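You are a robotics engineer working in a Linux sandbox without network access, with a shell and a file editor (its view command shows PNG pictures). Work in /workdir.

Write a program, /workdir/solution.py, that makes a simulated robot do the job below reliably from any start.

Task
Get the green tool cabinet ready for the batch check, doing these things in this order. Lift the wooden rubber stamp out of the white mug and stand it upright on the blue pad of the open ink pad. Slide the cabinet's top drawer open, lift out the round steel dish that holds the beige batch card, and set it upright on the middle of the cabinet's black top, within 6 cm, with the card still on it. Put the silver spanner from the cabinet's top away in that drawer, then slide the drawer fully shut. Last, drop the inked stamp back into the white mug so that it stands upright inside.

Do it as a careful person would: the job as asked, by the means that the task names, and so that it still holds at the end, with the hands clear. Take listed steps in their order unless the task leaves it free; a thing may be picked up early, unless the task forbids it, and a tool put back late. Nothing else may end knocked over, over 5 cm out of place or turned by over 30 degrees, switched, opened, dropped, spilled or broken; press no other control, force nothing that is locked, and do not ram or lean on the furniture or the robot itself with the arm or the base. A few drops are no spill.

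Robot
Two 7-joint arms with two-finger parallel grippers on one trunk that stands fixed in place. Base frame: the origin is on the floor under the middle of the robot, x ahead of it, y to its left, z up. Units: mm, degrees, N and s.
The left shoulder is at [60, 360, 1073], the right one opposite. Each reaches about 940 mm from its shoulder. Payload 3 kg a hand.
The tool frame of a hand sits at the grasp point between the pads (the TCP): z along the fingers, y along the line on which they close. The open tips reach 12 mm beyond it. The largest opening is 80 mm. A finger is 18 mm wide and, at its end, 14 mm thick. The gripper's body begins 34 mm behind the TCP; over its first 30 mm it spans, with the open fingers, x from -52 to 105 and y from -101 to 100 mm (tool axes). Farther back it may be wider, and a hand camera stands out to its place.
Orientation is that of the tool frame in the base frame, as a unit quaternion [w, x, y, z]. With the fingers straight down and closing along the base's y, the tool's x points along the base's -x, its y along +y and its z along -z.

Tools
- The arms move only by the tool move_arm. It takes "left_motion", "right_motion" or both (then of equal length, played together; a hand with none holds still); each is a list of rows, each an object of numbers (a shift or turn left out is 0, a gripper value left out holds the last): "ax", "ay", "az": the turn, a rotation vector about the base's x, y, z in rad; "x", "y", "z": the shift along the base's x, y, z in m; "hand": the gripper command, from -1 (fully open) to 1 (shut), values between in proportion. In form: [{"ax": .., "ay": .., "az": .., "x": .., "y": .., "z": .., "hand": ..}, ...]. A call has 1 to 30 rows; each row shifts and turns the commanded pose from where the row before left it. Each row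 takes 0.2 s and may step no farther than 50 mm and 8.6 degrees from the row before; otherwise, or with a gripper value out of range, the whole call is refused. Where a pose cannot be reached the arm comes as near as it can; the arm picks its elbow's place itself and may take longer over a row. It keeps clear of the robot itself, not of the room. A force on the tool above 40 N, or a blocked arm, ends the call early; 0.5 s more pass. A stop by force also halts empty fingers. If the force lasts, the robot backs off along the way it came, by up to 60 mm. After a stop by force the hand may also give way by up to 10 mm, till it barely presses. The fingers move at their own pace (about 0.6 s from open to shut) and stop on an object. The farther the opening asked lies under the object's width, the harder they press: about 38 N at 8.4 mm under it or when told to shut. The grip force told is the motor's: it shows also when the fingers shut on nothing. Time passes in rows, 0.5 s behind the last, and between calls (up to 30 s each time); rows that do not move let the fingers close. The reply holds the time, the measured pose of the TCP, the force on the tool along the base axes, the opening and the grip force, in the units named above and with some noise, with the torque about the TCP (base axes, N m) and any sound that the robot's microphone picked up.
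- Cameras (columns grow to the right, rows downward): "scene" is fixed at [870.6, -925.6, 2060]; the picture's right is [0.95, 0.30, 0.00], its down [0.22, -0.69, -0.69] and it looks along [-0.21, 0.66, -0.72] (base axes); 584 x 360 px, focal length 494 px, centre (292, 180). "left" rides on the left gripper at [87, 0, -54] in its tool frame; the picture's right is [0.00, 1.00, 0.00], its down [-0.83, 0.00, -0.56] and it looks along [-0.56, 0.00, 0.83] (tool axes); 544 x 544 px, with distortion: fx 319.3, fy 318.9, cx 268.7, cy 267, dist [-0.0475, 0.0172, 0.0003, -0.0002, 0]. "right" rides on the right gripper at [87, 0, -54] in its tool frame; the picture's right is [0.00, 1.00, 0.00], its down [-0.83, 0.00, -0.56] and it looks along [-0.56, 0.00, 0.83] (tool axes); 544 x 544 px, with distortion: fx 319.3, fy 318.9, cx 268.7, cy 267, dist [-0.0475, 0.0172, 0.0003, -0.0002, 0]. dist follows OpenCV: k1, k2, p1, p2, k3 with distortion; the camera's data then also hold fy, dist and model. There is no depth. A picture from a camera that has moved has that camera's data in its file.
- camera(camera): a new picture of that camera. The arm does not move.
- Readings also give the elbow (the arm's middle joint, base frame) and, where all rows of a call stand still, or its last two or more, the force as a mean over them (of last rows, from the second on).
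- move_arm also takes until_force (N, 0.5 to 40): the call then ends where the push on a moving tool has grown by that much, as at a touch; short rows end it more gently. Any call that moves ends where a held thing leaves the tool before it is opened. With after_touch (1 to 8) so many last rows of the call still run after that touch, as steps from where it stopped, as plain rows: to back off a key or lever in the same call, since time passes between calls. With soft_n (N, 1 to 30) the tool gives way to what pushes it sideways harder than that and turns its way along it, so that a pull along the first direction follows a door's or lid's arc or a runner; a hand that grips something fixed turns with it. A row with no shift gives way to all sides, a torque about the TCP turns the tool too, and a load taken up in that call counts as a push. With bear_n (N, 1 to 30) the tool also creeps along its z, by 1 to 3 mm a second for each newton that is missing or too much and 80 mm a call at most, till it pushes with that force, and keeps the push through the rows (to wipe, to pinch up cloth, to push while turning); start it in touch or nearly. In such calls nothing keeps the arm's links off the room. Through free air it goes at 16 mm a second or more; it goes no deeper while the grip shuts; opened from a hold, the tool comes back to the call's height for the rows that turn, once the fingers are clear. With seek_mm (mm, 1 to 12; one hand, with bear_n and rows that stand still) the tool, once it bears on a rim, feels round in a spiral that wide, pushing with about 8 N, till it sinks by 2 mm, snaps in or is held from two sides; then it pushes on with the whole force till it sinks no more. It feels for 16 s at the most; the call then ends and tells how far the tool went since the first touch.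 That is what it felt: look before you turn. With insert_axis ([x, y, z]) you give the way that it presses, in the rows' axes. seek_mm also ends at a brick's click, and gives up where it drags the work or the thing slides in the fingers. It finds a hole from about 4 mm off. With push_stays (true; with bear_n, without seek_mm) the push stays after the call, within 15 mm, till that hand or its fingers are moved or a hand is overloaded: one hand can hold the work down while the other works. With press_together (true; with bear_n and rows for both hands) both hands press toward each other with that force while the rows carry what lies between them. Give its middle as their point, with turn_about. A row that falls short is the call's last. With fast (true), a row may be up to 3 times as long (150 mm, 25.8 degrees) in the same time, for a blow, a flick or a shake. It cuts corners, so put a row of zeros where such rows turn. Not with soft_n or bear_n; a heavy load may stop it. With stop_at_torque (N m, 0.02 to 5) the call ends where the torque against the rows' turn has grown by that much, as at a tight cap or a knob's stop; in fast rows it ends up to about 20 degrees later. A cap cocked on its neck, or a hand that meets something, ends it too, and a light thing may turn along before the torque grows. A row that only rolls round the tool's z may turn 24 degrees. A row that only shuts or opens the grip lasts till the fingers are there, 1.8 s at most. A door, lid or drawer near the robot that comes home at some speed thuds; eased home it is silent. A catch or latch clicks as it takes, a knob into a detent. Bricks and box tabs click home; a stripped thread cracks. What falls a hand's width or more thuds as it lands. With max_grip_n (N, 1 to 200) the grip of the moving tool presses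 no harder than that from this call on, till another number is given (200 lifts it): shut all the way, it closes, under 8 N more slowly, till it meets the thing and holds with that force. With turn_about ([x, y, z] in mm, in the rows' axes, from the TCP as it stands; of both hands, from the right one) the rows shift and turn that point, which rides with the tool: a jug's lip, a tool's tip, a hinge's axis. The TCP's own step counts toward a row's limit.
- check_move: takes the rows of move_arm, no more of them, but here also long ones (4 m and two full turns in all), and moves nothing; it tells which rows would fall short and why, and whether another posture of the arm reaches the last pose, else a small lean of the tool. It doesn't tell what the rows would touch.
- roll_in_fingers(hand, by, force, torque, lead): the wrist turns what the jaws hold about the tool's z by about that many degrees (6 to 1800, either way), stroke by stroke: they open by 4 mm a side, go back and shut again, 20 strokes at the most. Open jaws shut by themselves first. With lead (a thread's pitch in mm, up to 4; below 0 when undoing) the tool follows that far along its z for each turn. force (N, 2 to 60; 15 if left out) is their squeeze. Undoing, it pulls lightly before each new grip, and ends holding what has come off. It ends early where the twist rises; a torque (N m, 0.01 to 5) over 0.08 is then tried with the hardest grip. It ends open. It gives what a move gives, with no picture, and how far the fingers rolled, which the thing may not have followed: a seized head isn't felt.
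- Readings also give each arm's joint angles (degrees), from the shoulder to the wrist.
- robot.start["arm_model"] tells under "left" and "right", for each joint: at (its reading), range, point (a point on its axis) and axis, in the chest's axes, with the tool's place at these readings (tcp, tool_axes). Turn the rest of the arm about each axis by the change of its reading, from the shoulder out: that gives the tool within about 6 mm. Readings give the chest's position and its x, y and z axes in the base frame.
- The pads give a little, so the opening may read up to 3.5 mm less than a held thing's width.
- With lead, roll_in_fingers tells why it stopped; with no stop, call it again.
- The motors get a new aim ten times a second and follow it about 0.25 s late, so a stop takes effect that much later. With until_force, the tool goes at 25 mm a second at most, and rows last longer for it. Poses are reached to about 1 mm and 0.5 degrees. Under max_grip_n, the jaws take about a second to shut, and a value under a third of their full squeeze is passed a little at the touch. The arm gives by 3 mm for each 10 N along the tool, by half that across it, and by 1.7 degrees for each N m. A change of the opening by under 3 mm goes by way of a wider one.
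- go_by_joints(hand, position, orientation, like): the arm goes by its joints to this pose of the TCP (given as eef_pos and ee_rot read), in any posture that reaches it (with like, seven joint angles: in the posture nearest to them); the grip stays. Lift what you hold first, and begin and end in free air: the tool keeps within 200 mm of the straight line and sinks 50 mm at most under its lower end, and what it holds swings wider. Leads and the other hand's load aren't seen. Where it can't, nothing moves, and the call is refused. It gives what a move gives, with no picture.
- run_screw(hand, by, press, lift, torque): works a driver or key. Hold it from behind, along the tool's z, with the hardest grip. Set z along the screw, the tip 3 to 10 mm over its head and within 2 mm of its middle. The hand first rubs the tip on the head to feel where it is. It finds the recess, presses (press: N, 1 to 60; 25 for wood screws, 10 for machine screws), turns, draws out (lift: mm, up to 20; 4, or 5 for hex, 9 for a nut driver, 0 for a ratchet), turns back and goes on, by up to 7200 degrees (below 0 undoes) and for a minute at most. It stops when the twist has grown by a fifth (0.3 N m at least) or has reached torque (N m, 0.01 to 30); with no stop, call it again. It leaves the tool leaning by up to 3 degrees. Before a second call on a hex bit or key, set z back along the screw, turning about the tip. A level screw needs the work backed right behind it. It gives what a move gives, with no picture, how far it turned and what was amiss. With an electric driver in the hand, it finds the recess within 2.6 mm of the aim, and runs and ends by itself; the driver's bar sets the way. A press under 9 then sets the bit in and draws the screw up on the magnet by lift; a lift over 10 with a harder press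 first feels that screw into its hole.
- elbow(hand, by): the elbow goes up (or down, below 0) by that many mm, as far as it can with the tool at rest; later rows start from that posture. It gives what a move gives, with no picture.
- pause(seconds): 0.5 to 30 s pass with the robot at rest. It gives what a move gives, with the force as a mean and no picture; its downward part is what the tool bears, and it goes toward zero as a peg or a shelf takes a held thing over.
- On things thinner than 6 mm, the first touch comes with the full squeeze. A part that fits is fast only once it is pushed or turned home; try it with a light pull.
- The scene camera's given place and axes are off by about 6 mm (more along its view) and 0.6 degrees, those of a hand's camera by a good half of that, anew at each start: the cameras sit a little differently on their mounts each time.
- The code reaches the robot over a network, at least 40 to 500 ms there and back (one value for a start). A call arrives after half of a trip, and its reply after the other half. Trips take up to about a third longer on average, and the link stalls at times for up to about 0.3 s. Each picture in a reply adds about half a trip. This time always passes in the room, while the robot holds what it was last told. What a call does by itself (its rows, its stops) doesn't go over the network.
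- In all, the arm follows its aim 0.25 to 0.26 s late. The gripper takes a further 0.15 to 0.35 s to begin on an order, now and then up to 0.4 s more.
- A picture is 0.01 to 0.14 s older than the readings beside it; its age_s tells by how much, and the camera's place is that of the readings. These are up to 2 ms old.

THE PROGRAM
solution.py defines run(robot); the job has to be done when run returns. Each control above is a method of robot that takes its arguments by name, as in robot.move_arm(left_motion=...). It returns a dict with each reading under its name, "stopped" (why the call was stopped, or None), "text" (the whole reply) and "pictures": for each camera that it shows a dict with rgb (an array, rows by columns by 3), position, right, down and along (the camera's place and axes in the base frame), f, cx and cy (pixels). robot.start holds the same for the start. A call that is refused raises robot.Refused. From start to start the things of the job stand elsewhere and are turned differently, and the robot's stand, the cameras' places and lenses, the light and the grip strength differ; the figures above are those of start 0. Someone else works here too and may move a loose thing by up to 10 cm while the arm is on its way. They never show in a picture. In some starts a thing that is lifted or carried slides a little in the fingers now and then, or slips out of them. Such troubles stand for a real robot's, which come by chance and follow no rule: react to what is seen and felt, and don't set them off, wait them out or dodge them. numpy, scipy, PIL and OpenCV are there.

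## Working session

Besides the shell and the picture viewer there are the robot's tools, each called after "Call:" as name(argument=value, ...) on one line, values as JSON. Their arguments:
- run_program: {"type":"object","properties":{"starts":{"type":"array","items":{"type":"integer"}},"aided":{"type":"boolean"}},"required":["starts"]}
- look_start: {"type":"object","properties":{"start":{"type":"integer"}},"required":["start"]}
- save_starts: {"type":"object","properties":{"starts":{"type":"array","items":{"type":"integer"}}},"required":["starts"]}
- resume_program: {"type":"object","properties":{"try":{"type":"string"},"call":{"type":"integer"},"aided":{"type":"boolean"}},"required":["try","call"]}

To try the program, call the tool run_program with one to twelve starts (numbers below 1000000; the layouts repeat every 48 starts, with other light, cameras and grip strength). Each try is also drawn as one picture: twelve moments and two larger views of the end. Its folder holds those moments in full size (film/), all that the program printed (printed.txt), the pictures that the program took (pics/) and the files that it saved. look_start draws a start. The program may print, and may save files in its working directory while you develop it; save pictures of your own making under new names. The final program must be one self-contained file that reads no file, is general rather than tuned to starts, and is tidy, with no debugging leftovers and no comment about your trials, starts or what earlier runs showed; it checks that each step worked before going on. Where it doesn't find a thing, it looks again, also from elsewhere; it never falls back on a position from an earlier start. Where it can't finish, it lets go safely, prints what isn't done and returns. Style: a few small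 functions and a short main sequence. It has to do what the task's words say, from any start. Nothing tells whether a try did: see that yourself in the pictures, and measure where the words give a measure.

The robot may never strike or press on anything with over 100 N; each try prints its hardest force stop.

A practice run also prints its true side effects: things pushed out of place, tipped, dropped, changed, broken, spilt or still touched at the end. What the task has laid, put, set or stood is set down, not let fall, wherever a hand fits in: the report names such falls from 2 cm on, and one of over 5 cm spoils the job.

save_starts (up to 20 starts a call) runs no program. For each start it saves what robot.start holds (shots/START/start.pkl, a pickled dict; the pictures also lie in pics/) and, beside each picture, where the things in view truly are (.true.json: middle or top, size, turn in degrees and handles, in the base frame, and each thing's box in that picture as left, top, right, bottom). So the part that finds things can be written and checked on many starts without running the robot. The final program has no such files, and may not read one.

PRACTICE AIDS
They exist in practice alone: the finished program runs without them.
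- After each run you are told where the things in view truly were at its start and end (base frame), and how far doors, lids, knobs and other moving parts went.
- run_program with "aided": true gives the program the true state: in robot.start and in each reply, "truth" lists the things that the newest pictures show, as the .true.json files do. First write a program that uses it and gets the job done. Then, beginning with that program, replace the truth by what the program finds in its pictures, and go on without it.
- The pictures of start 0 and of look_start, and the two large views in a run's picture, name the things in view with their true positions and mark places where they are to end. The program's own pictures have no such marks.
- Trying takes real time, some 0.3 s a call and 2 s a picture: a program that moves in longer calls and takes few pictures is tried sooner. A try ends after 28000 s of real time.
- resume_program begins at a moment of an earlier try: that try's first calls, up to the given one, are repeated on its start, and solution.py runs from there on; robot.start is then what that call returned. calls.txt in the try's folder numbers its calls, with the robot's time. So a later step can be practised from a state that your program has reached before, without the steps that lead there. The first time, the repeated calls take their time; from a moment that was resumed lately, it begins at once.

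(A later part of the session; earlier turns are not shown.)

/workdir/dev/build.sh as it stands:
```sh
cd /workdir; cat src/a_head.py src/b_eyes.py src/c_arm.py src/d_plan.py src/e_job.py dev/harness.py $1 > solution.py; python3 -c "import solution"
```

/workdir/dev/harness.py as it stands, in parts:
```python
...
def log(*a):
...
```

```bash
cd /workdir && cat src/e_job.py dev/harness.py dev/brief.sh
```

```text
# ---------------------------------------------------------------------------------------- doing

class Job:
    """The robot's two arms at work on the cabinet."""

    def __init__(self, robot):
        self.robot, self.room = robot, Room()
        self.eyes = Eyes(robot, self.room)
        self.arms = [Arm(robot, name, self.eyes.cabinet) for name in ("left", "right")]

    def make_way_for(self, arm):
        for other in self.arms:
            if other is not arm:
                other.park()

    def lookouts(self, target):
        """Send one hand after another to one place after another from which it sees a point."""
        for azimuth, arm in product((0, 55, -55), sorted(self.arms, key=lambda arm: np.linalg.norm(arm.shoulder - target))):
            self.make_way_for(arm)
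            if arm.fly(arm.lookout(target, azimuth)):
                yield arm

    def locate_cabinet(self):
        if not any(self.eyes.align(arm.name) for arm in self.lookouts(np.array([-30, 0, TOP]))):
            raise Failed("I can't make out the cabinet")
        for arm in self.arms:
            arm.refer_to(self.eyes.cabinet)

    def look(self, arm, *wanted):
        """Whether a hand's camera sees all the wanted things from where it is."""
        return set(wanted) <= self.eyes.survey(self.eyes.view(arm.name), *wanted)

    def find(self, *names, near=(-30, 0, TOP)):
        """Look afresh for the things: first near a point, then all over the top and the open drawer."""
        missing, drawer = set(names), [(FACE - self.room.drawer / 2, y, FLOOR) for y in (-150, 150)]
        for target in [near, (0, -200, TOP), (0, 200, TOP)] + drawer * (self.room.drawer > 50):
            for arm in islice(self.lookouts(np.array(target, float)), 3):
                missing -= self.eyes.survey(self.eyes.view(arm.name), *missing)
                if not missing:
                    return
        raise Failed("I can't find the " + " and the ".join(missing))

    def way(self, arm, name, pose, grip):
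        """The hand's poses from a thing's place up to its carrying height, and on to where it sees that place."""
        tools = [shifted(pose @ grip, by) for by in self.room.ways(name, pose[None])[0]]
        tools.append(shifted(tools[-1], -100 * tools[-1][:3, 2] * [1, 1, 0] + [0, 0, 15]))
        return tools[:1] + [arm.within_reach(tool) for tool in tools[1:]]

    def holding(self, arm, name):
        low, high = self.room.kind(name).width
        return low < arm.holds() < high

    def pick(self, arm, name, grip, missed):
        """Take a thing up; False if it wasn't where expected or didn't come along."""
        kind, things, expected = self.room.kind(name), self.room.things, self.room.things[name]
        view = self.way(arm, name, expected, grip)[-1]
        self.make_way_for(arm)
        arm.grip(kind.opening)
        if arm.fly(raised(view, HIGH)) and arm.move(view) and self.look(arm, name):
            if change(things[name], expected) > 16:
                return False
            *way, view = self.way(arm, name, things[name], grip)
            if arm.move(*way[:0:-1], step=25) and arm.ease_to(way[0], 4) < 4.5 and arm.grip(0) and self.holding(arm, name):
                arm.move(*way[1:], step=20)
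                if self.holding(arm, name):
                    return True
            else:
                missed.append(way[0])
            self.let_go(arm, name)
        else:
            missed.append(expected @ grip)
        self.find(name, near=expected[:3, 3])
        return False

    def let_go(self, arm, name):
        arm.grip(self.room.kind(name).opening)
        arm.move(arm.within_reach(raised(arm.aim, max(arm.aim[2, 3], 1100))), step=25)

    def carry(self, arm, name, goal):
        arm.glide(goal, self.room.via(name, arm.aim[:3, 3], goal[:3, 3]))
        return self.holding(arm, name)

    def regrip(self, arm, name, grip, *wanted):
        """Look with a thing in the hand; returns the grip as it is now, and whether the wanted things showed."""
        view, pose = self.eyes.view(arm.name), arm.pose() @ np.linalg.inv(grip)
        if name == "stamp":
            pose = self.eyes.stamp_in_hand(view, pose)
        return np.linalg.inv(pose) @ arm.pose(), set(wanted) <= self.eyes.survey(view, *wanted, **{name: pose})

    def aim_at(self, arm, name, grip, goals):
        """The way down to the best of the goals for a grip."""
        return self.way(arm, name, self.room.best_goals(arm, name, grip[None], goals())[1][0], grip)

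    def bring_over(self, arm, name, grip, goals, marks):
        """Carry the held thing over a goal, looking on the way for the things that mark it; returns
        the way down and the grip, or None if the thing is lost or the marks don't show."""
        grip, _ = self.regrip(arm, name, grip)
        view = self.aim_at(arm, name, grip, goals)[-1]
        aside = 100 * view[:3, 1] * np.sign((arm.aim - view)[:3, 3] @ view[:3, 1] + 1e-6)
        for by in (aside, -aside, [0, 0, 130]) if marks else ():
            if not self.carry(arm, name, arm.in_the_open(shifted(view, by))):
                return None
            grip, seen = self.regrip(arm, name, grip, *marks)
            if seen:
                break
        else:
            if marks:
                return None
        for _ in range(3):
            above = self.aim_at(arm, name, grip, goals)[-2]
            if not self.carry(arm, name, above):
                return None
            grip, _ = self.regrip(arm, name, grip)
            way = self.aim_at(arm, name, grip, goals)
            if change(way[-2], above) < 20:
                break
        return way, grip

    def set_down(self, arm, name, way, grip):
        """Lower the held thing till it touches, and let go unless it has met something too early."""
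        *way, above, view = way
        if arm.move(above, raised(above, min(above[2, 3], way[0][2, 3] + 110)), step=25):
            early = arm.ease_to(shifted(way[0], [0, 0, -12]), 3) - 12
            log("early", early)
            if early < 14 and self.holding(arm, name):
                pose = arm.pose() @ np.linalg.inv(grip)
                self.let_go(arm, name)
                self.room.things[name] = pose
                return arm.move(view) and self.look(arm, name)
        if self.holding(arm, name):
            arm.move(above, step=20)
        return False

    def put(self, arm, name, grip, goals, marks):
        """Set the held thing down at the best of the goals, or else on a free place, and look where it is."""
        def spare():
            return self.room.anywhere(self.arms, name, [at()])

        for aims, signs in [(goals, marks)] * 3 + [(spare, ())] * 2:
            over = self.bring_over(arm, name, grip, aims, signs)
            if over and self.set_down(arm, name, *over):
                return
            if not self.holding(arm, name):
                break
        else:
            arm.ease_to(raised(arm.aim, FLOOR), 3)
        self.let_go(arm, name)
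        self.find(name, *marks, near=(*arm.aim[:2, 3], TOP))

    def bring(self, name, goals, done, *marks):
        """Move a thing to one of the goals; if need be, first stand it up, slide it clear or set it down halfway."""
        room, missed, nudges = self.room, [], 0
        for _ in range(12):
            if done():
                return
            aims, signs = (goals, marks) if upright(room.things[name]) else (lambda: room.standing(self.arms), ())
            worth, arm, grip = room.plan(self.arms, name, aims(), missed)
            log("plan", name, round(worth, 1), arm and arm.name, upright(room.things[name]))
            if worth < 10 and nudges < 2 and not room.roomy(self.arms, name):
                nudges += 1
                if any(self.shove(np.array(starts), by, room.obstacles([name]) + room.surfaces())
                       for starts, by in room.nudges(name)):
                    self.find(name, near=room.things[name][:3, 3])
                    continue
            if worth < 8:
                stops = room.halfway(self.arms, name, aims())
                detour = room.plan(self.arms, name, stops, missed)
                log("plan relay", name, round(detour[0], 1), detour[1] and detour[1].name)
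                if detour[0] > worth + 6:
                    (worth, arm, grip), aims, signs = detour, lambda: stops, ()
            if worth < -70:
                raise Failed(f"the {name} or its place is out of my reach")
            if self.pick(arm, name, grip, missed):
                self.put(arm, name, grip, aims, signs)
        raise Failed(f"the {name} didn't get there")

    def shove(self, starts, by, solids):
        """Set the shut fingers down at the easiest of the poses and slide them; returns how far they went."""
        tools, plans = np.array([shifted(starts, t * by) for t in (0, 0.5, 1)]), []
        for arm, other in (self.arms, self.arms[::-1]):
            body = arm.body(tools)
            free = np.minimum(clearance(body, solids + [cylinder(other.shoulder, 170, 0, 1500)]),
                              clearance(placed(tools, HAND), [cylinder(arm.shoulder, 130, 0, 1500)]))
            ease = np.minimum(arm.slack(tools), 3 * free).min(0).clip(None, 60)
            ease = np.minimum(ease, 10 * clearance(starts[:, None, :3, 3], solids) - 30)
            ease -= abs(starts[:, 1, 3] - starts[:, 1, 3].mean()) / 20
            plans += [(worth, arm, start) for worth, start in zip(ease, starts) if worth > 0]
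        way, length = unit(by), np.linalg.norm(by)
        for worth, arm, start in sorted(plans, key=lambda plan: -plan[0])[:5]:
            log("shove", worth, arm.name, start[:3, 3], start[:3, 2], by)
            self.make_way_for(arm)
            if not arm.fly(raised(start, HIGH)):
                continue
            arm.grip(0)
            if arm.move(shifted(start, [0, 0, 30]), step=25) and arm.ease_to(start, 4) < 6:
                _ = (arm.move(shifted(start, min(24, length / 2) * way), step=3)
                     and arm.move(shifted(start, max(length - 25, length / 2) * way), step=12)
                     and arm.move(shifted(start, by), step=2, until_force=12))
                went = (arm.pose() - start)[:3, 3] @ way
                arm.move(shifted(arm.aim, -8 * way), shifted(arm.aim, -8 * way + [0, 0, 130]), step=25)
                return went
            arm.move(shifted(start, [0, 0, 130]))
        return 0

    def widest(self):
        """How far the drawer can come out before it meets the foot of an arm."""
        widest = TRAVEL
        for x, y, _ in (arm.shoulder for arm in self.arms):
            aside = max(abs(y) - 313, 0)
            if aside < 85:
                widest = min(widest, LIP - x - np.sqrt(85 ** 2 - aside ** 2))
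        return widest

    def pull_ways(self, out):
        """Arms and poses for drawing the shut drawer out: level fingers that pinch the pull."""
        def strain(choice):
            arm, y, azimuth = choice
            wrists = [[LIP - x - 207, y - 3.5 * azimuth, PULL] - arm.shoulder for x in (0, out)]
            return max(abs(np.linalg.norm(wrists, axis=1) - 480)) + 5 * abs(azimuth)

        for arm, y, azimuth in sorted(product(self.arms, range(-250, 251, 50), (0, -15, 15)), key=strain)[:30]:
            roll = 90 if arm.shoulder[1] > y else -90
            way = [at(LIP + x, y, PULL + z) @ hand_down(azimuth, lean, roll) for x, z, lean in
                   [(-45, 200, 45), (-30, 0, 90), (3, 0, 90), (3 - out, 0, 90), (-25 - out, 0, 90), (-25 - out, 200, 45)]]
            if arm.can_move(*way):
                log("pull", arm.name, y, azimuth)
                yield arm, way

    def pull_drawer(self, out):
        self.make_way_for(None)
        for arm, (above, before, start, end, behind, away) in self.pull_ways(out):
            arm.grip(50)
            if arm.move(above, before) and arm.ease_to(start, 5) < 6 and 20 < arm.grip(0) < 28:
                start = arm.pose()
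                arm.move(end, step=18)
                self.room.slide(start[0, 3] - arm.pose()[0, 3])
            arm.grip(50)
            back = arm.aim[:3, 3] - end[:3, 3]
            arm.move(shifted(behind, back), shifted(away, back))
            log("drawer", self.room.drawer)
            if self.room.drawer > out - 15:
                return
            arm.park()
        raise Failed("the drawer doesn't come out")

    def shove_drawer(self, to):
        """Slide the drawer with shut fingers: behind its front to open it, on its pull to shut it."""
        room = self.room
        way, touch, lean = (-1, INSIDE_FRONT + 9, 0) if to > room.drawer else (1, LIP - 15, 22)
        for _ in range(3):
            starts = [at(touch - room.drawer - 15 * way, y, PULL + lean / 3 - 2) @ hand_down(0, lean, roll)
                      for y, roll in grid(range(-240, 241, 40), (0, 180))]
            length = abs(to - room.drawer) + (15 if to else 25)
            went = self.shove(np.array(starts), np.array([way * length, 0, 0]), room.bulk() + room.surfaces()[:1])
            room.slide(room.drawer - way * max(went - 15, 0))
            log("drawer", room.drawer)
            if abs(room.drawer - to) < 8:
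                return
        raise Failed("the drawer doesn't slide all the way")


def ink_stamp(job):
    room = job.room
    job.locate_cabinet()
    job.find("mug", "stamp", "pad", "spanner")
    job.bring("stamp", room.on_pad, room.stamp_on_pad, "pad")


def open_drawer(job):
    job.pull_drawer(min(AJAR, job.widest()))
    if job.widest() > job.room.drawer + 8:
        job.shove_drawer(job.widest())


def move_dish(job):
    job.find("dish", near=(FACE - job.room.drawer / 2, 0, FLOOR))
    job.bring("dish", job.room.on_middle, lambda: gap(job.room.things["dish"], at(z=TOP)) < 52)


def stow_spanner(job):
    job.bring("spanner", job.room.into_drawer, lambda: job.room.things["spanner"][2, 3] < RAIL)


def shut_drawer(job):
    job.shove_drawer(0)
    del job.room.things["spanner"]


def return_stamp(job):
    job.find("mug", "stamp", "dish")
    job.bring("stamp", job.room.into_mug, lambda: job.room.in_mug(job.room.things["stamp"]), "mug")


STEPS = [("stand the stamp on the ink pad", ink_stamp), ("open the top drawer", open_drawer),
         ("set the dish on the middle of the top", move_dish), ("put the spanner in the drawer", stow_spanner),
         ("shut the drawer", shut_drawer), ("put the stamp back in the mug", return_stamp)]


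def run(robot):
    job, left = Job(robot), list(STEPS)
    try:
        while left:
            left[0][1](job)
            left.pop(0)
        job.make_way_for(None)
    except (Failed, robot.Refused) as why:
        print(f"Stopped: {why}. Not done:", "; ".join(name for name, _ in left))



# ---- development harness
import pickle, time
np.set_printoptions(precision=1, suppress=True, linewidth=200)
NOW={}
def truth_poses(truth):
    N={'rubber stamp':'stamp','enamel mug':'mug','spanner':'spanner','steel parts dish':'dish'}; out={}
    for t in truth:
        n=N.get(t['name'])
        if t['name']=='ink pad' and 'top' in t: n='pad'; p=at(*t['top'],t['yaw'])
        elif n is None: continue
        elif n=='stamp':
            c=np.array(t['centre']); p=at(*c,t['yaw'])
            if t['tilt']>3:
                z=unit(np.array(t['handles'][0])-c); x=unit(p[:3,0]-z*(z@p[:3,0])+[0,0,1e-3]); p[:3,:3]=np.c_[x,np.cross(z,x),z]
            p=p@at(z=-39)
        else:
            p=at(*t['centre'][:2],t['foot_top_z'][0]+(2 if n=='spanner' else 0),t['yaw'])
            if n=='mug': p=p@at(-15.5)
        out[n]=(p,t.get('tilt',0))
    return out
def show(p): return '%s y%d'%(np.round(p[:3,3]).astype(int),yaw_of(p))+(' t%d'%np.degrees(np.arccos(p[2,2].clip(-1,1))) if p[2,2]<.998 else '')
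def log(*a):
    if a[0] in ('   see','   held'):
        name,score,pose=('stamp',*a[1:]) if a[0]=='   held' else a[1:4]; wanted=a[0]=='   held' or a[4]; a=[a[0],name+'!'*wanted,'%.2f'%score]
        if score<.3 and not wanted: return
        if pose is not None:
            a.append(show(pose)); T=NOW.get('truth',{}).get(name)
            if T:
                t=np.linalg.inv(NOW['job'].eyes.cabinet)@T[0]; a.append('err %s'%(pose-t)[:3,3])
                if gap(pose,t)>5 and score>LOOKS[name].least or T[1]>3: a.append(('WRONG ' if gap(pose,t)>5 else '')+'true %s tilt %d'%(show(t),T[1]))
    print(*a, file=open('log.txt', 'a'))
class Spy:
    def __init__(s, robot): s._r=robot; s.start=robot.start; s.Refused=robot.Refused; s.n=0; s.keep(robot.start)
    def keep(s,r):
        if r.get('pictures'):
            pickle.dump({k:v for k,v in r.items() if k!='text'},open('shot%03d.pkl'%s.n,'wb')); NOW['truth']=truth_poses(r.get('truth',[]))
    def __getattr__(s, name):
        def call(**kw):
            try: r=getattr(s._r,name)(**kw)
            except s.Refused as e: log('REFUSED',name,e); raise
            s.n+=1
            if name=='camera':
                j=NOW.get('job'); r['state']=j and dict(things=dict(j.room.things),drawer=j.room.drawer,cabinet=j.eyes.cabinet,mount=j.eyes.mounts[kw['camera']])
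                log('#%d'%s.n,'camera',kw['camera']); s.keep(r); return r
            if name=='check_move':
                if 'short' in r['text']: log('#%d'%s.n,'check',r['text'][:130])
                return r
            h=kw.get('hand') or ('left' if 'left_motion' in kw else 'right')
            rows=kw.get(h+'_motion',[]); j=NOW.get('job'); C=np.linalg.inv(j.eyes.cabinet) if j else np.eye(4)
            ex=[l.replace('the force on the tool changed by as much as was asked; the commanded pose now lies on the row\'s line, as far along as the tool got','touch')[:200] for l in r['text'].split('\n') if not l.startswith(('left_','right_','chest','clock','truth','stops so')) and 'joints allow' not in l]
            log('#%d'%s.n,r['clock'],h[0].upper(),name[:4],len(rows),kw.get('until_force',''),(C@tool_pose(r,h))[:3,3],'F',np.round(r[h+'_wrist_force']).astype(int),'w',r[h+'_opening'],'q',np.round(r[h+'_joint angles']).astype(int),*ex)
            return r
        return call
_move=Arm.move
def _m(self,*poses,**kw):
    r=_move(self,*poses,**kw); e=self.pose()[:3,3]-poses[-1][:3,3]
    if np.linalg.norm(e)>3.5 and 'until_force' not in kw: log('      off',e,'lean',round(np.degrees(np.arccos(-poses[-1][2,2].clip(-1,1)))))
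    return r
Arm.move=_m
_init=Job.__init__
def _i(self,robot): _init(self,robot); NOW['job']=self
Job.__init__=_i
_loc=Job.locate_cabinet
def _l(self):
    rough=self.eyes.cabinet; _loc(self); log('cabinet',self.eyes.cabinet[:2,3],'%.2f'%yaw_of(self.eyes.cabinet),'rough',rough[:2,3])
Job.locate_cabinet=_l
_run=run
def run(robot):
    t=time.process_time()
    try: _run(Spy(robot))
    finally: log('cpu',time.process_time()-t)
for d in "$@"; do echo == $d; grep -E "^(plan|shove|   truth|REFUSED|Stopped)|stopped|reach|left the|slid|thud|heard" $d/log.txt | grep -v "hand): touch" | grep -v "was None" | cut -c1-260; cat $d/printed.txt; done
```

```bash
cd /workdir && cat > dev/brief.sh <<'E'
for d in "$@"; do echo == $d; grep -E "^(plan|shove|REFUSED|Stopped|cabinet|early|drawer|cpu|pull)|WRONG|stopped|reach|left the|slid|thud|heard" $d/log.txt | grep -v "hand): touch" | grep -v "was None" | cut -c1-220; cat $d/printed.txt; done
E
sh dev/build.sh; ls
```

```text
dev
pics
runs
shots
solution.py
src
src_aided_bak
start0
```

Call:
run_program(starts=[4], aided=true)

```text
start 4: the program crashed; ended at 93 s after 48 calls; force stops 0; side effects: none; picture: runs/013_start4/film.png
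truly, at the start (base frame, mm): rubber stamp middle [703.0, -200.0, 1003.0], turned 0.0 degrees; ink pad top [846.0, 178.0, 974.0], turned 126.0 degrees; top tool cabinet drawer middle [719.0, 0.0, 872.0], slid to 0.0 (shut 0.0, open 375.0); tool cabinet top top [818.0, 0.0, 960.0], turned -90.0 degrees; spanner middle [687.0, -97.0, 964.0], turned -6.0 degrees; enamel mug middle [718.0, -200.0, 1000.0], turned 0.0 degrees
truly, at the end (base frame, mm): rubber stamp middle [847.0, 176.0, 1013.0], turned 125.0 degrees; ink pad top [846.0, 178.0, 974.0], turned 126.0 degrees; top tool cabinet drawer middle [355.0, 0.0, 872.0], slid to 364.6 (shut 0.0, open 375.0); steel parts dish middle [358.0, 124.0, 870.0], turned -92.0 degrees; tool cabinet top top [818.0, 0.0, 960.0], turned -90.0 degrees; spanner middle [687.0, -97.0, 964.0], turned -6.0 degrees; enamel mug middle [718.0, -200.0, 1000.0], turned 0.0 degrees; batch card middle [358.0, 124.0, 866.0], turned -92.0 degrees
truly, parts that move: top tool cabinet drawer slides from 0 (shut) to 375 (open) mm: 0 at the start, 0 to 364.6 on the way, 364.6 at the end; second tool cabinet drawer slides from 0 (shut) to 375 (open) mm: 0 at the start, 0 to 0 on the way, 0 at the end; third tool cabinet drawer slides from 0 (shut) to 375 (open) mm: 0 at the start, 0 to 0 on the way, 0 at the end; fourth tool cabinet drawer slides from 0 (shut) to 375 (open) mm: 0 at the start, 0 to 0 on the way, 0 at the end
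Traceback (most recent call last):
  File "solution.py", line 1214, in run
    try: _run(Spy(robot))
         ~~~~^^^^^^^^^^^^
  File "solution.py", line 1137, in run
    left[0][1](job)
    ~~~~~~~~~~^^^^^
  File "solution.py", line 1110, in move_dish
    job.find("dish", near=(FACE - job.room.drawer / 2, 0, FLOOR))
    ~~~~~~~~^^^^^^^^^^^^^^^^^^^^^^^^^^^^^^^^^^^^^^^^^^^^^^^^^^^^^
  File "solution.py", line 870, in find
    for target in [near, (0, -200, TOP), (0, 200, TOP)] + drawer * (self.room.drawer > 50):
                                                          ~~~~~~~^~~~~~~~~~~~~~~~~~~~~~~~~
TypeError: can't multiply sequence by non-int of type 'numpy.bool'
```

```bash
cd /workdir && sed -i 's/drawer \* (self.room.drawer > 50):/(drawer if self.room.drawer > 50 else []):/' src/e_job.py && cut -c1-200 runs/013_start4/log.txt; sh dev/build.sh
```

```text
#1 3.0 R go_b 0  [-328.5 -563.5 1349.5] F [0 0 1] w 79.8 q [-24  -9  -1  87   0 102   0]
#2 4.8 L go_b 0  [-276.4   11.7 1370.1] F [0 0 1] w 79.9 q [37 10  0 63 -6 99 34]
#3 camera left
#4 7.6 L go_b 0  [-318.5  563.8 1350.3] F [0 0 1] w 79.9 q [-26  -9   0  87   0 102   0]
#5 10.3 R go_b 0  [-276.6  -11.2 1369.8] F [0 0 0] w 79.8 q [ 36  10   2  62  -6 100  34]
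#6 camera right
cabinet [816.9  -0. ] 0.03 rough [818.3   2.9]
#7 11.3 R go_b 0  [-275.9  -11.2 1370.3] F [ 0  0 -1] w 79.8 q [36 10  2 63 -6 99 34]
#8 camera right
   see mug! 0.53 [-114 -201  960] y0 err [ 0.  -1.4 -0. ]
   see pad! 0.84 [ 26 177 974] y125 err [-2.9 -1.  -0. ]
   see spanner! 0.91 [-130  -98  960] y-6 err [-0.5 -1.3 -0. ]
   see stamp! 0.71 [-114 -202  964] y-168 err [-0.5 -1.6 -0. ]
plan stamp 10.3 left True
#9 15.1 R go_b 0  [-322.7 -562.9 1350. ] F [0 1 0] w 79.8 q [-25  -9   0  87   0 102   0]
#10 16.3 L move 1  [-321.4  563.5 1350.4] F [0 0 0] w 38.2 q [-25  -9   0  87   0 102   0]
#11 18.9 L go_b 0  [-137.3 -156.2 1219.4] F [0 0 0] w 38.2 q [ 41  33  -6  60  20  59 -33]
#12 19.9 L move 2  [-138.1 -156.4 1141.3] F [0 0 1] w 38.2 q [ 41  32  -4  73  21  47 -36]
#13 camera left
   see mug 0.64 [-115 -196  960] y0 err [-0.6  3.7 -0. ]
   see stamp! 1.14 [-115 -197  964] y-174 err [-1.   2.8 -0. ]
#14 23.1 L move 7  [-114.7 -198.5 1058.5] F [ 0  0 -1] w 38.2 q [ 39  47   0  59  22  48 -42]
#15 24.9 L move 6 4 [-114.1 -199.1 1035.7] F [-1 -1  1] w 38.0 q [ 39  48   0  61  22  45 -43]
#16 26.1 L move 1  [-114.3 -198.9 1035.3] F [ 0 -1  3] w 29.4 q [ 39  48   0  62  22  45 -44]
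#17 28.0 L move 7  [-114.  -197.8 1125.1] F [0 0 0] w 29.4 q [ 38  47   0  50  19  56 -39]
#18 camera left
   held stamp! 0.96 [-114 -195 1053] y-179 err [-0.3  4.2 -0.9]
   see mug 0.51 [-114 -198  960] y0 err [ 0.4  1.9 -0. ]
#19 33.1 L move 18  [ -12.3  102.9 1140.4] F [-1  0  0] w 29.4 q [ 45  56 -46  40   4  84  74]
#20 camera left
   held stamp! 0.77 [  -9  105 1068] y-53 err [ 2.1  0.8 -1.4]
   see pad! 0.73 [ 29 175 974] y126 err [ 0.3 -3.5 -0. ]
#21 35.4 L move 4  [  21.8  181.8 1127.4] F [0 0 1] w 29.4 q [ 39  54 -45  45   4  77  68]
#22 camera left
   held stamp! 0.74 [  22  182 1055] y-53 err [ 0.  -1.1 -1.3]
   see pad 0.48 [ 30 176 974] y126 err [ 0.6 -2.3 -0. ]
#23 37.1 L move 2  [  28.2  173.3 1126.1] F [ 0  0 -1] w 29.4 q [ 38  57 -45  39   4  79  69]
#24 41.6 L move 17 3 [  26.7  172.7 1046.3] F [ 1 -1  0] w 29.4 q [ 44  55 -45  58   3  64  72] stopped in row 17 (left hand): touch
early -0.3208259754745608
#25 43.0 L move 1  [  26.6  172.7 1046.4] F [0 0 0] w 37.5 q [ 44  55 -45  58   3  64  72]
#26 44.2 L move 3  [  26.4  172.5 1099.3] F [0 0 0] w 37.5 q [ 42  54 -45  50   2  71  70]
#27 45.2 L move 2  [  -7.2  127.3 1141. ] F [ 0  0 -1] w 37.5 q [ 46  51 -46  49   1  78  73]
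#28 camera left
   see pad 0.73 [ 29 175 974] y126 err [-0.1 -3.1 -0. ]
   see stamp! 0.89 [ 31 174 974] y-54 err [ 0.8 -2.  -0.3]
#29 47.6 L move 2  [ -30.4  134.6 1219.6] F [1 1 0] w 37.5 q [ 45  47 -46  43   0  86  70]
#30 50.4 L go_b 0  [-321.7  562.6 1350.3] F [ 0 -1  0] w 37.5 q [-25  -9   0  87   0 102   0]
pull right 50 0
#32 51.7 R move 1  [-322.  -562.6 1350.2] F [0 0 0] w 49.8 q [-25  -9   0  87   0 102   0]
#33 57.4 R move 22  [-292.    49.1  916.8] F [-1  0 -1] w 49.8 q [  14   36   42  129 -135   93   58]
#34 60.2 R move 7 5 [-259.7   50.8  915.9] F [ 0  0 -1] w 49.8 q [  14   38   40  125 -138   89   58]
#35 61.9 R move 1  [-259.7   50.8  916. ] F [0 0 0] w 24.1 q [  14   38   40  125 -138   89   58]
#36 64.5 R move 10  [-428.9   50.9  916.1] F [3 0 4] w 24.1 q [  21   34   51  140 -121  106   64]
#37 66.1 R move 1  [-428.9   50.8  916. ] F [0 0 0] w 50.2 q [  21   34   51  140 -121  106   64]
#38 68.3 R move 7  [-457.8   52.2 1115.5] F [0 0 0] w 50.2 q [ 20 -22  40 140 -39  40  -3]
drawer 169.199976439301
shove 47.42625427246094 left [-355.2  -40.   914. ] [ 0.  0. -1.] [-210.8    0.     0. ]
#39 69.5 R move 3  [-458.2   51.3 1221.1] F [0 0 0] w 50.2 q [ 25 -27  34 130 -30  50 -16]
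#40 72.5 R go_b 0  [-321.4 -561.3 1350.1] F [0 0 0] w 50.2 q [-24  -9   0  87   0 102   0]
#41 76.4 L go_b 0  [-355.1  -40.6 1219.6] F [0 1 1] w 37.5 q [  25    1   20   95   -1   84 -135]
#42 77.6 L move 1  [-355.   -40.5 1219.7] F [0 0 0] w 0.1 q [  25    1   20   95   -1   84 -135]
#43 80.6 L move 12  [-356.5  -40.3  945. ] F [0 0 0] w 0.1 q [  26   13   20  122   -6   46 -130]
#44 82.5 L move 7 4 [-353.9  -39.5  912. ] F [ 0 -1  0] w 0.1 q [  26   17   19  123   -8   41 -130]
#45 84.9 L move 9  [-376.7  -39.1  912.3] F [ 4 -1 -1] w 0.1 q [  26   14   20  127   -7   40 -128]
#46 88.3 L move 14  [-540.8  -39.8  913.3] F [1 0 0] w 0.1 q [  33    0   29  146    0   34 -119]
#47 91.5 L move 13 12 [-564.3  -39.9  912.9] F [2 0 0] w 0.1 q [  34   -2   30  148    2   34 -117]
#48 93.4 L move 7  [-557.9  -39.1 1042.7] F [ 0  0 -1] w 0.1 q [  36  -18   26  140   10   56 -124]
drawer 363.34347017910125
cpu 7.373448819
```

Call:
run_program(starts=[4,24,25,0], aided=true)

```text
start 4: the program ran to its end; ended at 282 s after 144 calls; force stops 0; side effects: none; picture: runs/014_start4/film.png
truly, at the start (base frame, mm): rubber stamp middle [703.0, -200.0, 1003.0], turned 0.0 degrees; ink pad top [846.0, 178.0, 974.0], turned 126.0 degrees; top tool cabinet drawer middle [719.0, 0.0, 872.0], slid to 0.0 (shut 0.0, open 375.0); tool cabinet top top [818.0, 0.0, 960.0], turned -90.0 degrees; spanner middle [687.0, -97.0, 964.0], turned -6.0 degrees; enamel mug middle [718.0, -200.0, 1000.0], turned 0.0 degrees
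truly, at the end (base frame, mm): rubber stamp middle [702.0, -199.0, 1003.0], turned 34.0 degrees; ink pad top [846.0, 178.0, 974.0], turned 126.0 degrees; top tool cabinet drawer middle [719.0, 0.0, 872.0], slid to -0.0 (shut 0.0, open 375.0); steel parts dish middle [817.0, 1.0, 977.0], turned 158.0 degrees; tool cabinet top top [818.0, 0.0, 960.0], turned -90.0 degrees; enamel mug middle [720.0, -199.0, 1000.0], turned 0.0 degrees
truly, parts that move: top tool cabinet drawer slides from 0 (shut) to 375 (open) mm: 0 at the start, 0 to 363.8 on the way, -0 at the end; second tool cabinet drawer slides from 0 (shut) to 375 (open) mm: 0 at the start, 0 to 0 on the way, 0 at the end; third tool cabinet drawer slides from 0 (shut) to 375 (open) mm: 0 at the start, 0 to 0 on the way, 0 at the end; fourth tool cabinet drawer slides from 0 (shut) to 375 (open) mm: 0 at the start, 0 to 0 on the way, 0 at the end

start 24: the program ran to its end; ended at 541 s after 253 calls; force stops 0; side effects: none; picture: runs/014_start24/film.png
truly, at the start (base frame, mm): rubber stamp middle [875.0, -97.0, 1003.0], turned 45.0 degrees; ink pad top [692.0, 338.0, 974.0], turned 38.0 degrees; top tool cabinet drawer middle [685.0, 49.0, 872.0], slid to 0.0 (shut 0.0, open 375.0); tool cabinet top top [755.0, 119.0, 960.0], turned -45.0 degrees; spanner middle [581.0, 113.0, 964.0], turned 60.0 degrees; enamel mug middle [885.0, -86.0, 1000.0], turned 45.0 degrees; ink pad middle [670.0, 367.0, 968.0], turned 38.0 degrees
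truly, at the end (base frame, mm): rubber stamp middle [874.0, -96.0, 1003.0], turned -16.0 degrees; ink pad top [693.0, 338.0, 974.0], turned 38.0 degrees; top tool cabinet drawer middle [685.0, 49.0, 872.0], slid to -0.0 (shut 0.0, open 375.0); steel parts dish middle [756.0, 119.0, 977.0], turned 44.0 degrees; tool cabinet top top [755.0, 119.0, 960.0], turned -45.0 degrees; enamel mug middle [886.0, -84.0, 1000.0], turned 45.0 degrees
truly, parts that move: top tool cabinet drawer slides from 0 (shut) to 375 (open) mm: 0 at the start, 0 to 365 on the way, -0 at the end; second tool cabinet drawer slides from 0 (shut) to 375 (open) mm: 0 at the start, 0 to 0 on the way, 0 at the end; third tool cabinet drawer slides from 0 (shut) to 375 (open) mm: 0 at the start, 0 to 0 on the way, 0 at the end; fourth tool cabinet drawer slides from 0 (shut) to 375 (open) mm: 0 at the start, 0 to 0 on the way, 0 at the end

start 25: the program ran to its end; ended at 448 s after 226 calls; force stops 0; side effects: none; picture: runs/014_start25/film.png
truly, at the start (base frame, mm): rubber stamp middle [720.0, -300.0, 1003.0], turned 0.0 degrees; ink pad top [890.0, 102.0, 974.0], turned 73.0 degrees; top tool cabinet drawer middle [719.0, -100.0, 872.0], slid to 0.0 (shut 0.0, open 375.0); tool cabinet top top [818.0, -100.0, 960.0], turned -90.0 degrees; spanner middle [616.0, -170.0, 964.0], turned -83.0 degrees; enamel mug middle [735.0, -300.0, 1000.0], turned 0.0 degrees
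truly, at the end (base frame, mm): rubber stamp middle [721.0, -296.0, 1003.0], turned 179.0 degrees; ink pad top [890.0, 103.0, 974.0], turned 73.0 degrees; top tool cabinet drawer middle [719.0, -100.0, 872.0], slid to -0.0 (shut 0.0, open 375.0); steel parts dish middle [814.0, -101.0, 977.0], turned 143.0 degrees; tool cabinet top top [818.0, -100.0, 960.0], turned -90.0 degrees; enamel mug middle [735.0, -298.0, 1000.0], turned 0.0 degrees
truly, parts that move: top tool cabinet drawer slides from 0 (shut) to 375 (open) mm: 0 at the start, 0 to 367.9 on the way, -0 at the end; second tool cabinet drawer slides from 0 (shut) to 375 (open) mm: 0 at the start, 0 to 0 on the way, 0 at the end; third tool cabinet drawer slides from 0 (shut) to 375 (open) mm: 0 at the start, 0 to 0 on the way, 0 at the end; fourth tool cabinet drawer slides from 0 (shut) to 375 (open) mm: 0 at the start, 0 to 0 on the way, 0 at the end

start 0: the program ran to its end; ended at 351 s after 156 calls; force stops 0; side effects: none; picture: runs/014_start0/film.png
truly, at the start (base frame, mm): rubber stamp middle [875.0, -45.0, 1003.0], turned 45.0 degrees; ink pad top [627.0, 349.0, 974.0], turned -160.0 degrees; top tool cabinet drawer middle [685.0, 49.0, 872.0], slid to 0.0 (shut 0.0, open 375.0); tool cabinet top top [755.0, 119.0, 960.0], turned -45.0 degrees; spanner middle [742.0, -94.0, 964.0], turned -62.0 degrees; enamel mug middle [885.0, -34.0, 1000.0], turned 45.0 degrees
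truly, at the end (base frame, mm): rubber stamp middle [875.0, -42.0, 1003.0], turned 78.0 degrees; ink pad top [626.0, 349.0, 974.0], turned -160.0 degrees; top tool cabinet drawer middle [685.0, 49.0, 872.0], slid to -0.0 (shut 0.0, open 375.0); steel parts dish middle [753.0, 117.0, 977.0], turned -77.0 degrees; tool cabinet top top [755.0, 119.0, 960.0], turned -45.0 degrees; enamel mug middle [885.0, -32.0, 1000.0], turned 44.0 degrees
truly, parts that move: top tool cabinet drawer slides from 0 (shut) to 375 (open) mm: 0 at the start, 0 to 367.9 on the way, -0 at the end; second tool cabinet drawer slides from 0 (shut) to 375 (open) mm: 0 at the start, 0 to 0 on the way, 0 at the end; third tool cabinet drawer slides from 0 (shut) to 375 (open) mm: 0 at the start, 0 to 0 on the way, 0 at the end; fourth tool cabinet drawer slides from 0 (shut) to 375 (open) mm: 0 at the start, 0 to 0 on the way, 0 at the end
```

```bash
cd /workdir; sh dev/brief.sh runs/014*
```

```text
== runs/014_start0
cabinet [753.2 117.1] 44.96 rough [753.6 118.6]
   see pad! 0.89 [ 69 254 974] y155 err [-5.4  1.2 -0. ] WRONG true [ 75 253 974] y155 tilt 0
   see stamp! 0.70 [ -33 -197  964] y95 err [-4.9  4.3 -0. ] WRONG true [ -28 -201  964] y0 tilt 0
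plan stamp 2.3 right True
plan relay stamp 10.3 right
   see spanner 0.71 [-159 -146  960] y-107 err [-1.8 -4.8 -0. ] WRONG true [-157 -142  960] y-106 tilt 1
early -0.8373122771287154
   see spanner 0.69 [-159 -147  960] y-107 err [-1.6 -5.3 -0. ] WRONG true [-157 -142  960] y-106 tilt 1
plan stamp 30.8 left True
early -0.8877952604891277
pull right -200 0
drawer 168.29136561937338
shove 48.0 right [-354.3 -240.   914. ] [ 0.  0. -1.] [-211.7    0.     0. ]
drawer 365.0717189485206
plan dish 30.8 left True
early 7.381906507118742
plan spanner 16.4 left True
early 0.9971220370632068
shove 5.017168032383665 right [-657.1 -240.   921.3] [ 0.4  0.  -0.9] [390.1   0.    0. ]
drawer -2.89328366908137
   see stamp! 0.80 [ 71 254 974] y164 err [-5.1  0.6 -0. ] WRONG true [ 76 253 974] y-23 tilt 0
plan stamp 0.3 right True
plan relay stamp 10.6 left
early 0.2767251298915667
plan stamp 6.2 right True
plan relay stamp 10.6 left
early -0.15103810050225164
cpu 34.75764697899999
== runs/014_start24
cabinet [756.4 116.8] 44.74 rough [750.3 116.8]
plan stamp -139.5 right True
plan relay stamp 10.3 right
plan stamp -139.5 right True
plan relay stamp 10.3 right
plan stamp -139.5 right True
plan relay stamp 10.3 right
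#32 69.0 R move 18  [-117.1  115.6 1124.4] F [-1  0 -1] w 0.0 q [ 56  34  -9  65 -27  86 -81] heard: thud stopped in row 15 (right hand): the held thing left the tool; the commanded pose is now the measured one
plan stamp 30.8 left True
plan stamp 30.8 left True
plan stamp 6.3 left False
plan relay stamp 30.8 left
early -2.0154897286709996
plan stamp 30.8 right False
early 0.32527427542348875
plan stamp 30.8 left True
early -0.801043178386216
pull right -200 0
drawer 170.05704403414046
shove 51.9565486907959 left [-356.1    0.   914. ] [ 0.  0. -1.] [-209.9    0.     0. ]
drawer 364.53369966610944
plan dish 30.8 left True
#154 322.8 L move 13  [-431.6  133.8 1022.6] F [0 0 1] w 0.2 q [ 50  10   6 110   2  75 -79] stopped in row 11 (left hand): the held thing left the tool; the commanded pose is now the measured one
REFUSED go_by_joints it found no way there; nothing moved
plan dish 30.8 left True
early 3.783795544469225
plan spanner 30.8 left True
early 0.7384160969522924
shove 5.08777042198534 right [-656.5 -240.   921.3] [ 0.4  0.  -0.9] [389.5   0.    0. ]
drawer -1.7180343142661059
plan stamp -142.8 left True
plan relay stamp 14.7 left
early 0.9203867823477587
plan stamp 10.3 right True
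early -0.33121873102650135
cpu 64.412644255
== runs/014_start25
cabinet [ 815.8 -100.3] 0.10 rough [814.7 -80.7]
   see pad! 0.84 [ 69 201 974] y73 err [-5.4 -0.9 -0. ] WRONG true [ 75 202 974] y72 tilt 0
plan stamp -147.2 right True
plan relay stamp 27.2 right
#15 27.5 R move 24  [-104.5   -1.9 1122.2] F [0 0 0] w 0.2 q [   8   29   18   72   -9   81 -109] heard: thud stopped in row 20 (right hand): the held thing left the tool; the commanded pose is now the measured one
   see pad 0.90 [ 69 201 974] y72 err [-6.1 -1.1 -0. ] WRONG true [ 75 202 974] y72 tilt 0
plan stamp 20.8 left True
early -0.8330657124455403
pull right 150 0
drawer 168.70009869710168
shove 47.95246982574463 left [-354.7    0.   914. ] [ 0.  0. -1.] [-211.3    0.     0. ]
drawer 365.75268813718026
plan dish 30.8 right True
#72 146.6 R move 13  [-397.7 -126.  1011.9] F [1 1 0] w 0.0 q [ 14 -18   2 145  12  65 -56] stopped in row 10 (right hand): the held thing left the tool; the commanded pose is now the measured one
REFUSED go_by_joints it found no way there; nothing moved
plan dish 30.8 right True
early 6.83085003649094
plan spanner -inf None True
shove 44.228839908880246 left [-211.4  -71.1  976.1] [ 0.7  0.1 -0.7] [49.7  5.8  0. ]
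   see dish 0.66 [ -7  -1 960] y-37 err [-5. -0. -0.] WRONG true [ -2  -1 960] y142 tilt 0
plan spanner 14.2 right True
early 0.4284275438619236
shove 34.18432510190121 left [-657.8   40.   921.3] [ 0.4  0.  -0.9] [390.8   0.    0. ]
drawer -2.4073843132759976
   see pad 0.76 [ 70 202 974] y72 err [-4.9 -1.1 -0. ] WRONG true [ 75 203 974] y72 tilt 0
plan stamp -139.0 left True
plan relay stamp 22.8 left
early -1.0235182138014967
plan stamp 30.8 right True
#168 339.3 R move 7  [-122.2  123.1 1122.7] F [1 0 1] w 0.0 q [  29   40    4   52   -2   88 -117] heard: thud
plan stamp 30.8 right False
early 0.8021060605908854
   see pad 0.61 [ 69 203 974] y72 err [-5.3 -0.2 -0. ] WRONG true [ 75 203 974] y72 tilt 0
plan stamp 30.8 right True
early -2.472422886067166
cpu 43.015983888
== runs/014_start4
cabinet [816.7   0.5] 0.07 rough [818.3   2.9]
   see pad! 0.84 [ 21 180 974] y125 err [-8.4  2.4  0. ] WRONG true [ 29 177 974] y125 tilt 0
plan stamp 10.3 left True
early -1.043494128158624
pull right 50 0
drawer 169.79988187632483
shove 49.19691276550293 left [-355.8  -40.   914. ] [ 0.  0. -1.] [-210.2    0.     0. ]
drawer 362.7914284788658
plan dish 30.8 left True
early 10.334943615372872
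plan spanner 11.2 left True
early 0.6572477135179451
   see spanner! 0.86 [-401    0  852] y0 err [ 5.  -0.4  0. ] WRONG true [-406    0  852] y0 tilt 1
shove 41.63505554199219 right [-654.8   80.   921.3] [ 0.4  0.  -0.9] [387.8   0.    0. ]
drawer -1.2506243799502954
   see dish! 0.72 [ -5   4 960] y-22 err [-5.4  3.5 -0. ] WRONG true [  0   1 960] y157 tilt 0
   see pad 0.67 [ 21 180 974] y125 err [-8.9  2.8  0. ] WRONG true [ 29 177 974] y125 tilt 0
   see stamp! 0.91 [ 14 186 974] y116 err [-7.   2.9  0. ] WRONG true [ 21 184 974] y116 tilt 0
plan stamp 10.3 left True
#113 234.2 L move 14  [ -48.7 -107.6 1140.6] F [0 0 1] w 0.0 q [ 33  52  -9  39  31  67 -48] heard: thud stopped in row 14 (left hand): the held thing left the tool; the commanded pose is now the measured one
plan stamp 30.8 right True
early 0.3379616664929799
cpu 21.50770151
```

View /workdir/runs/014_start24/film.png

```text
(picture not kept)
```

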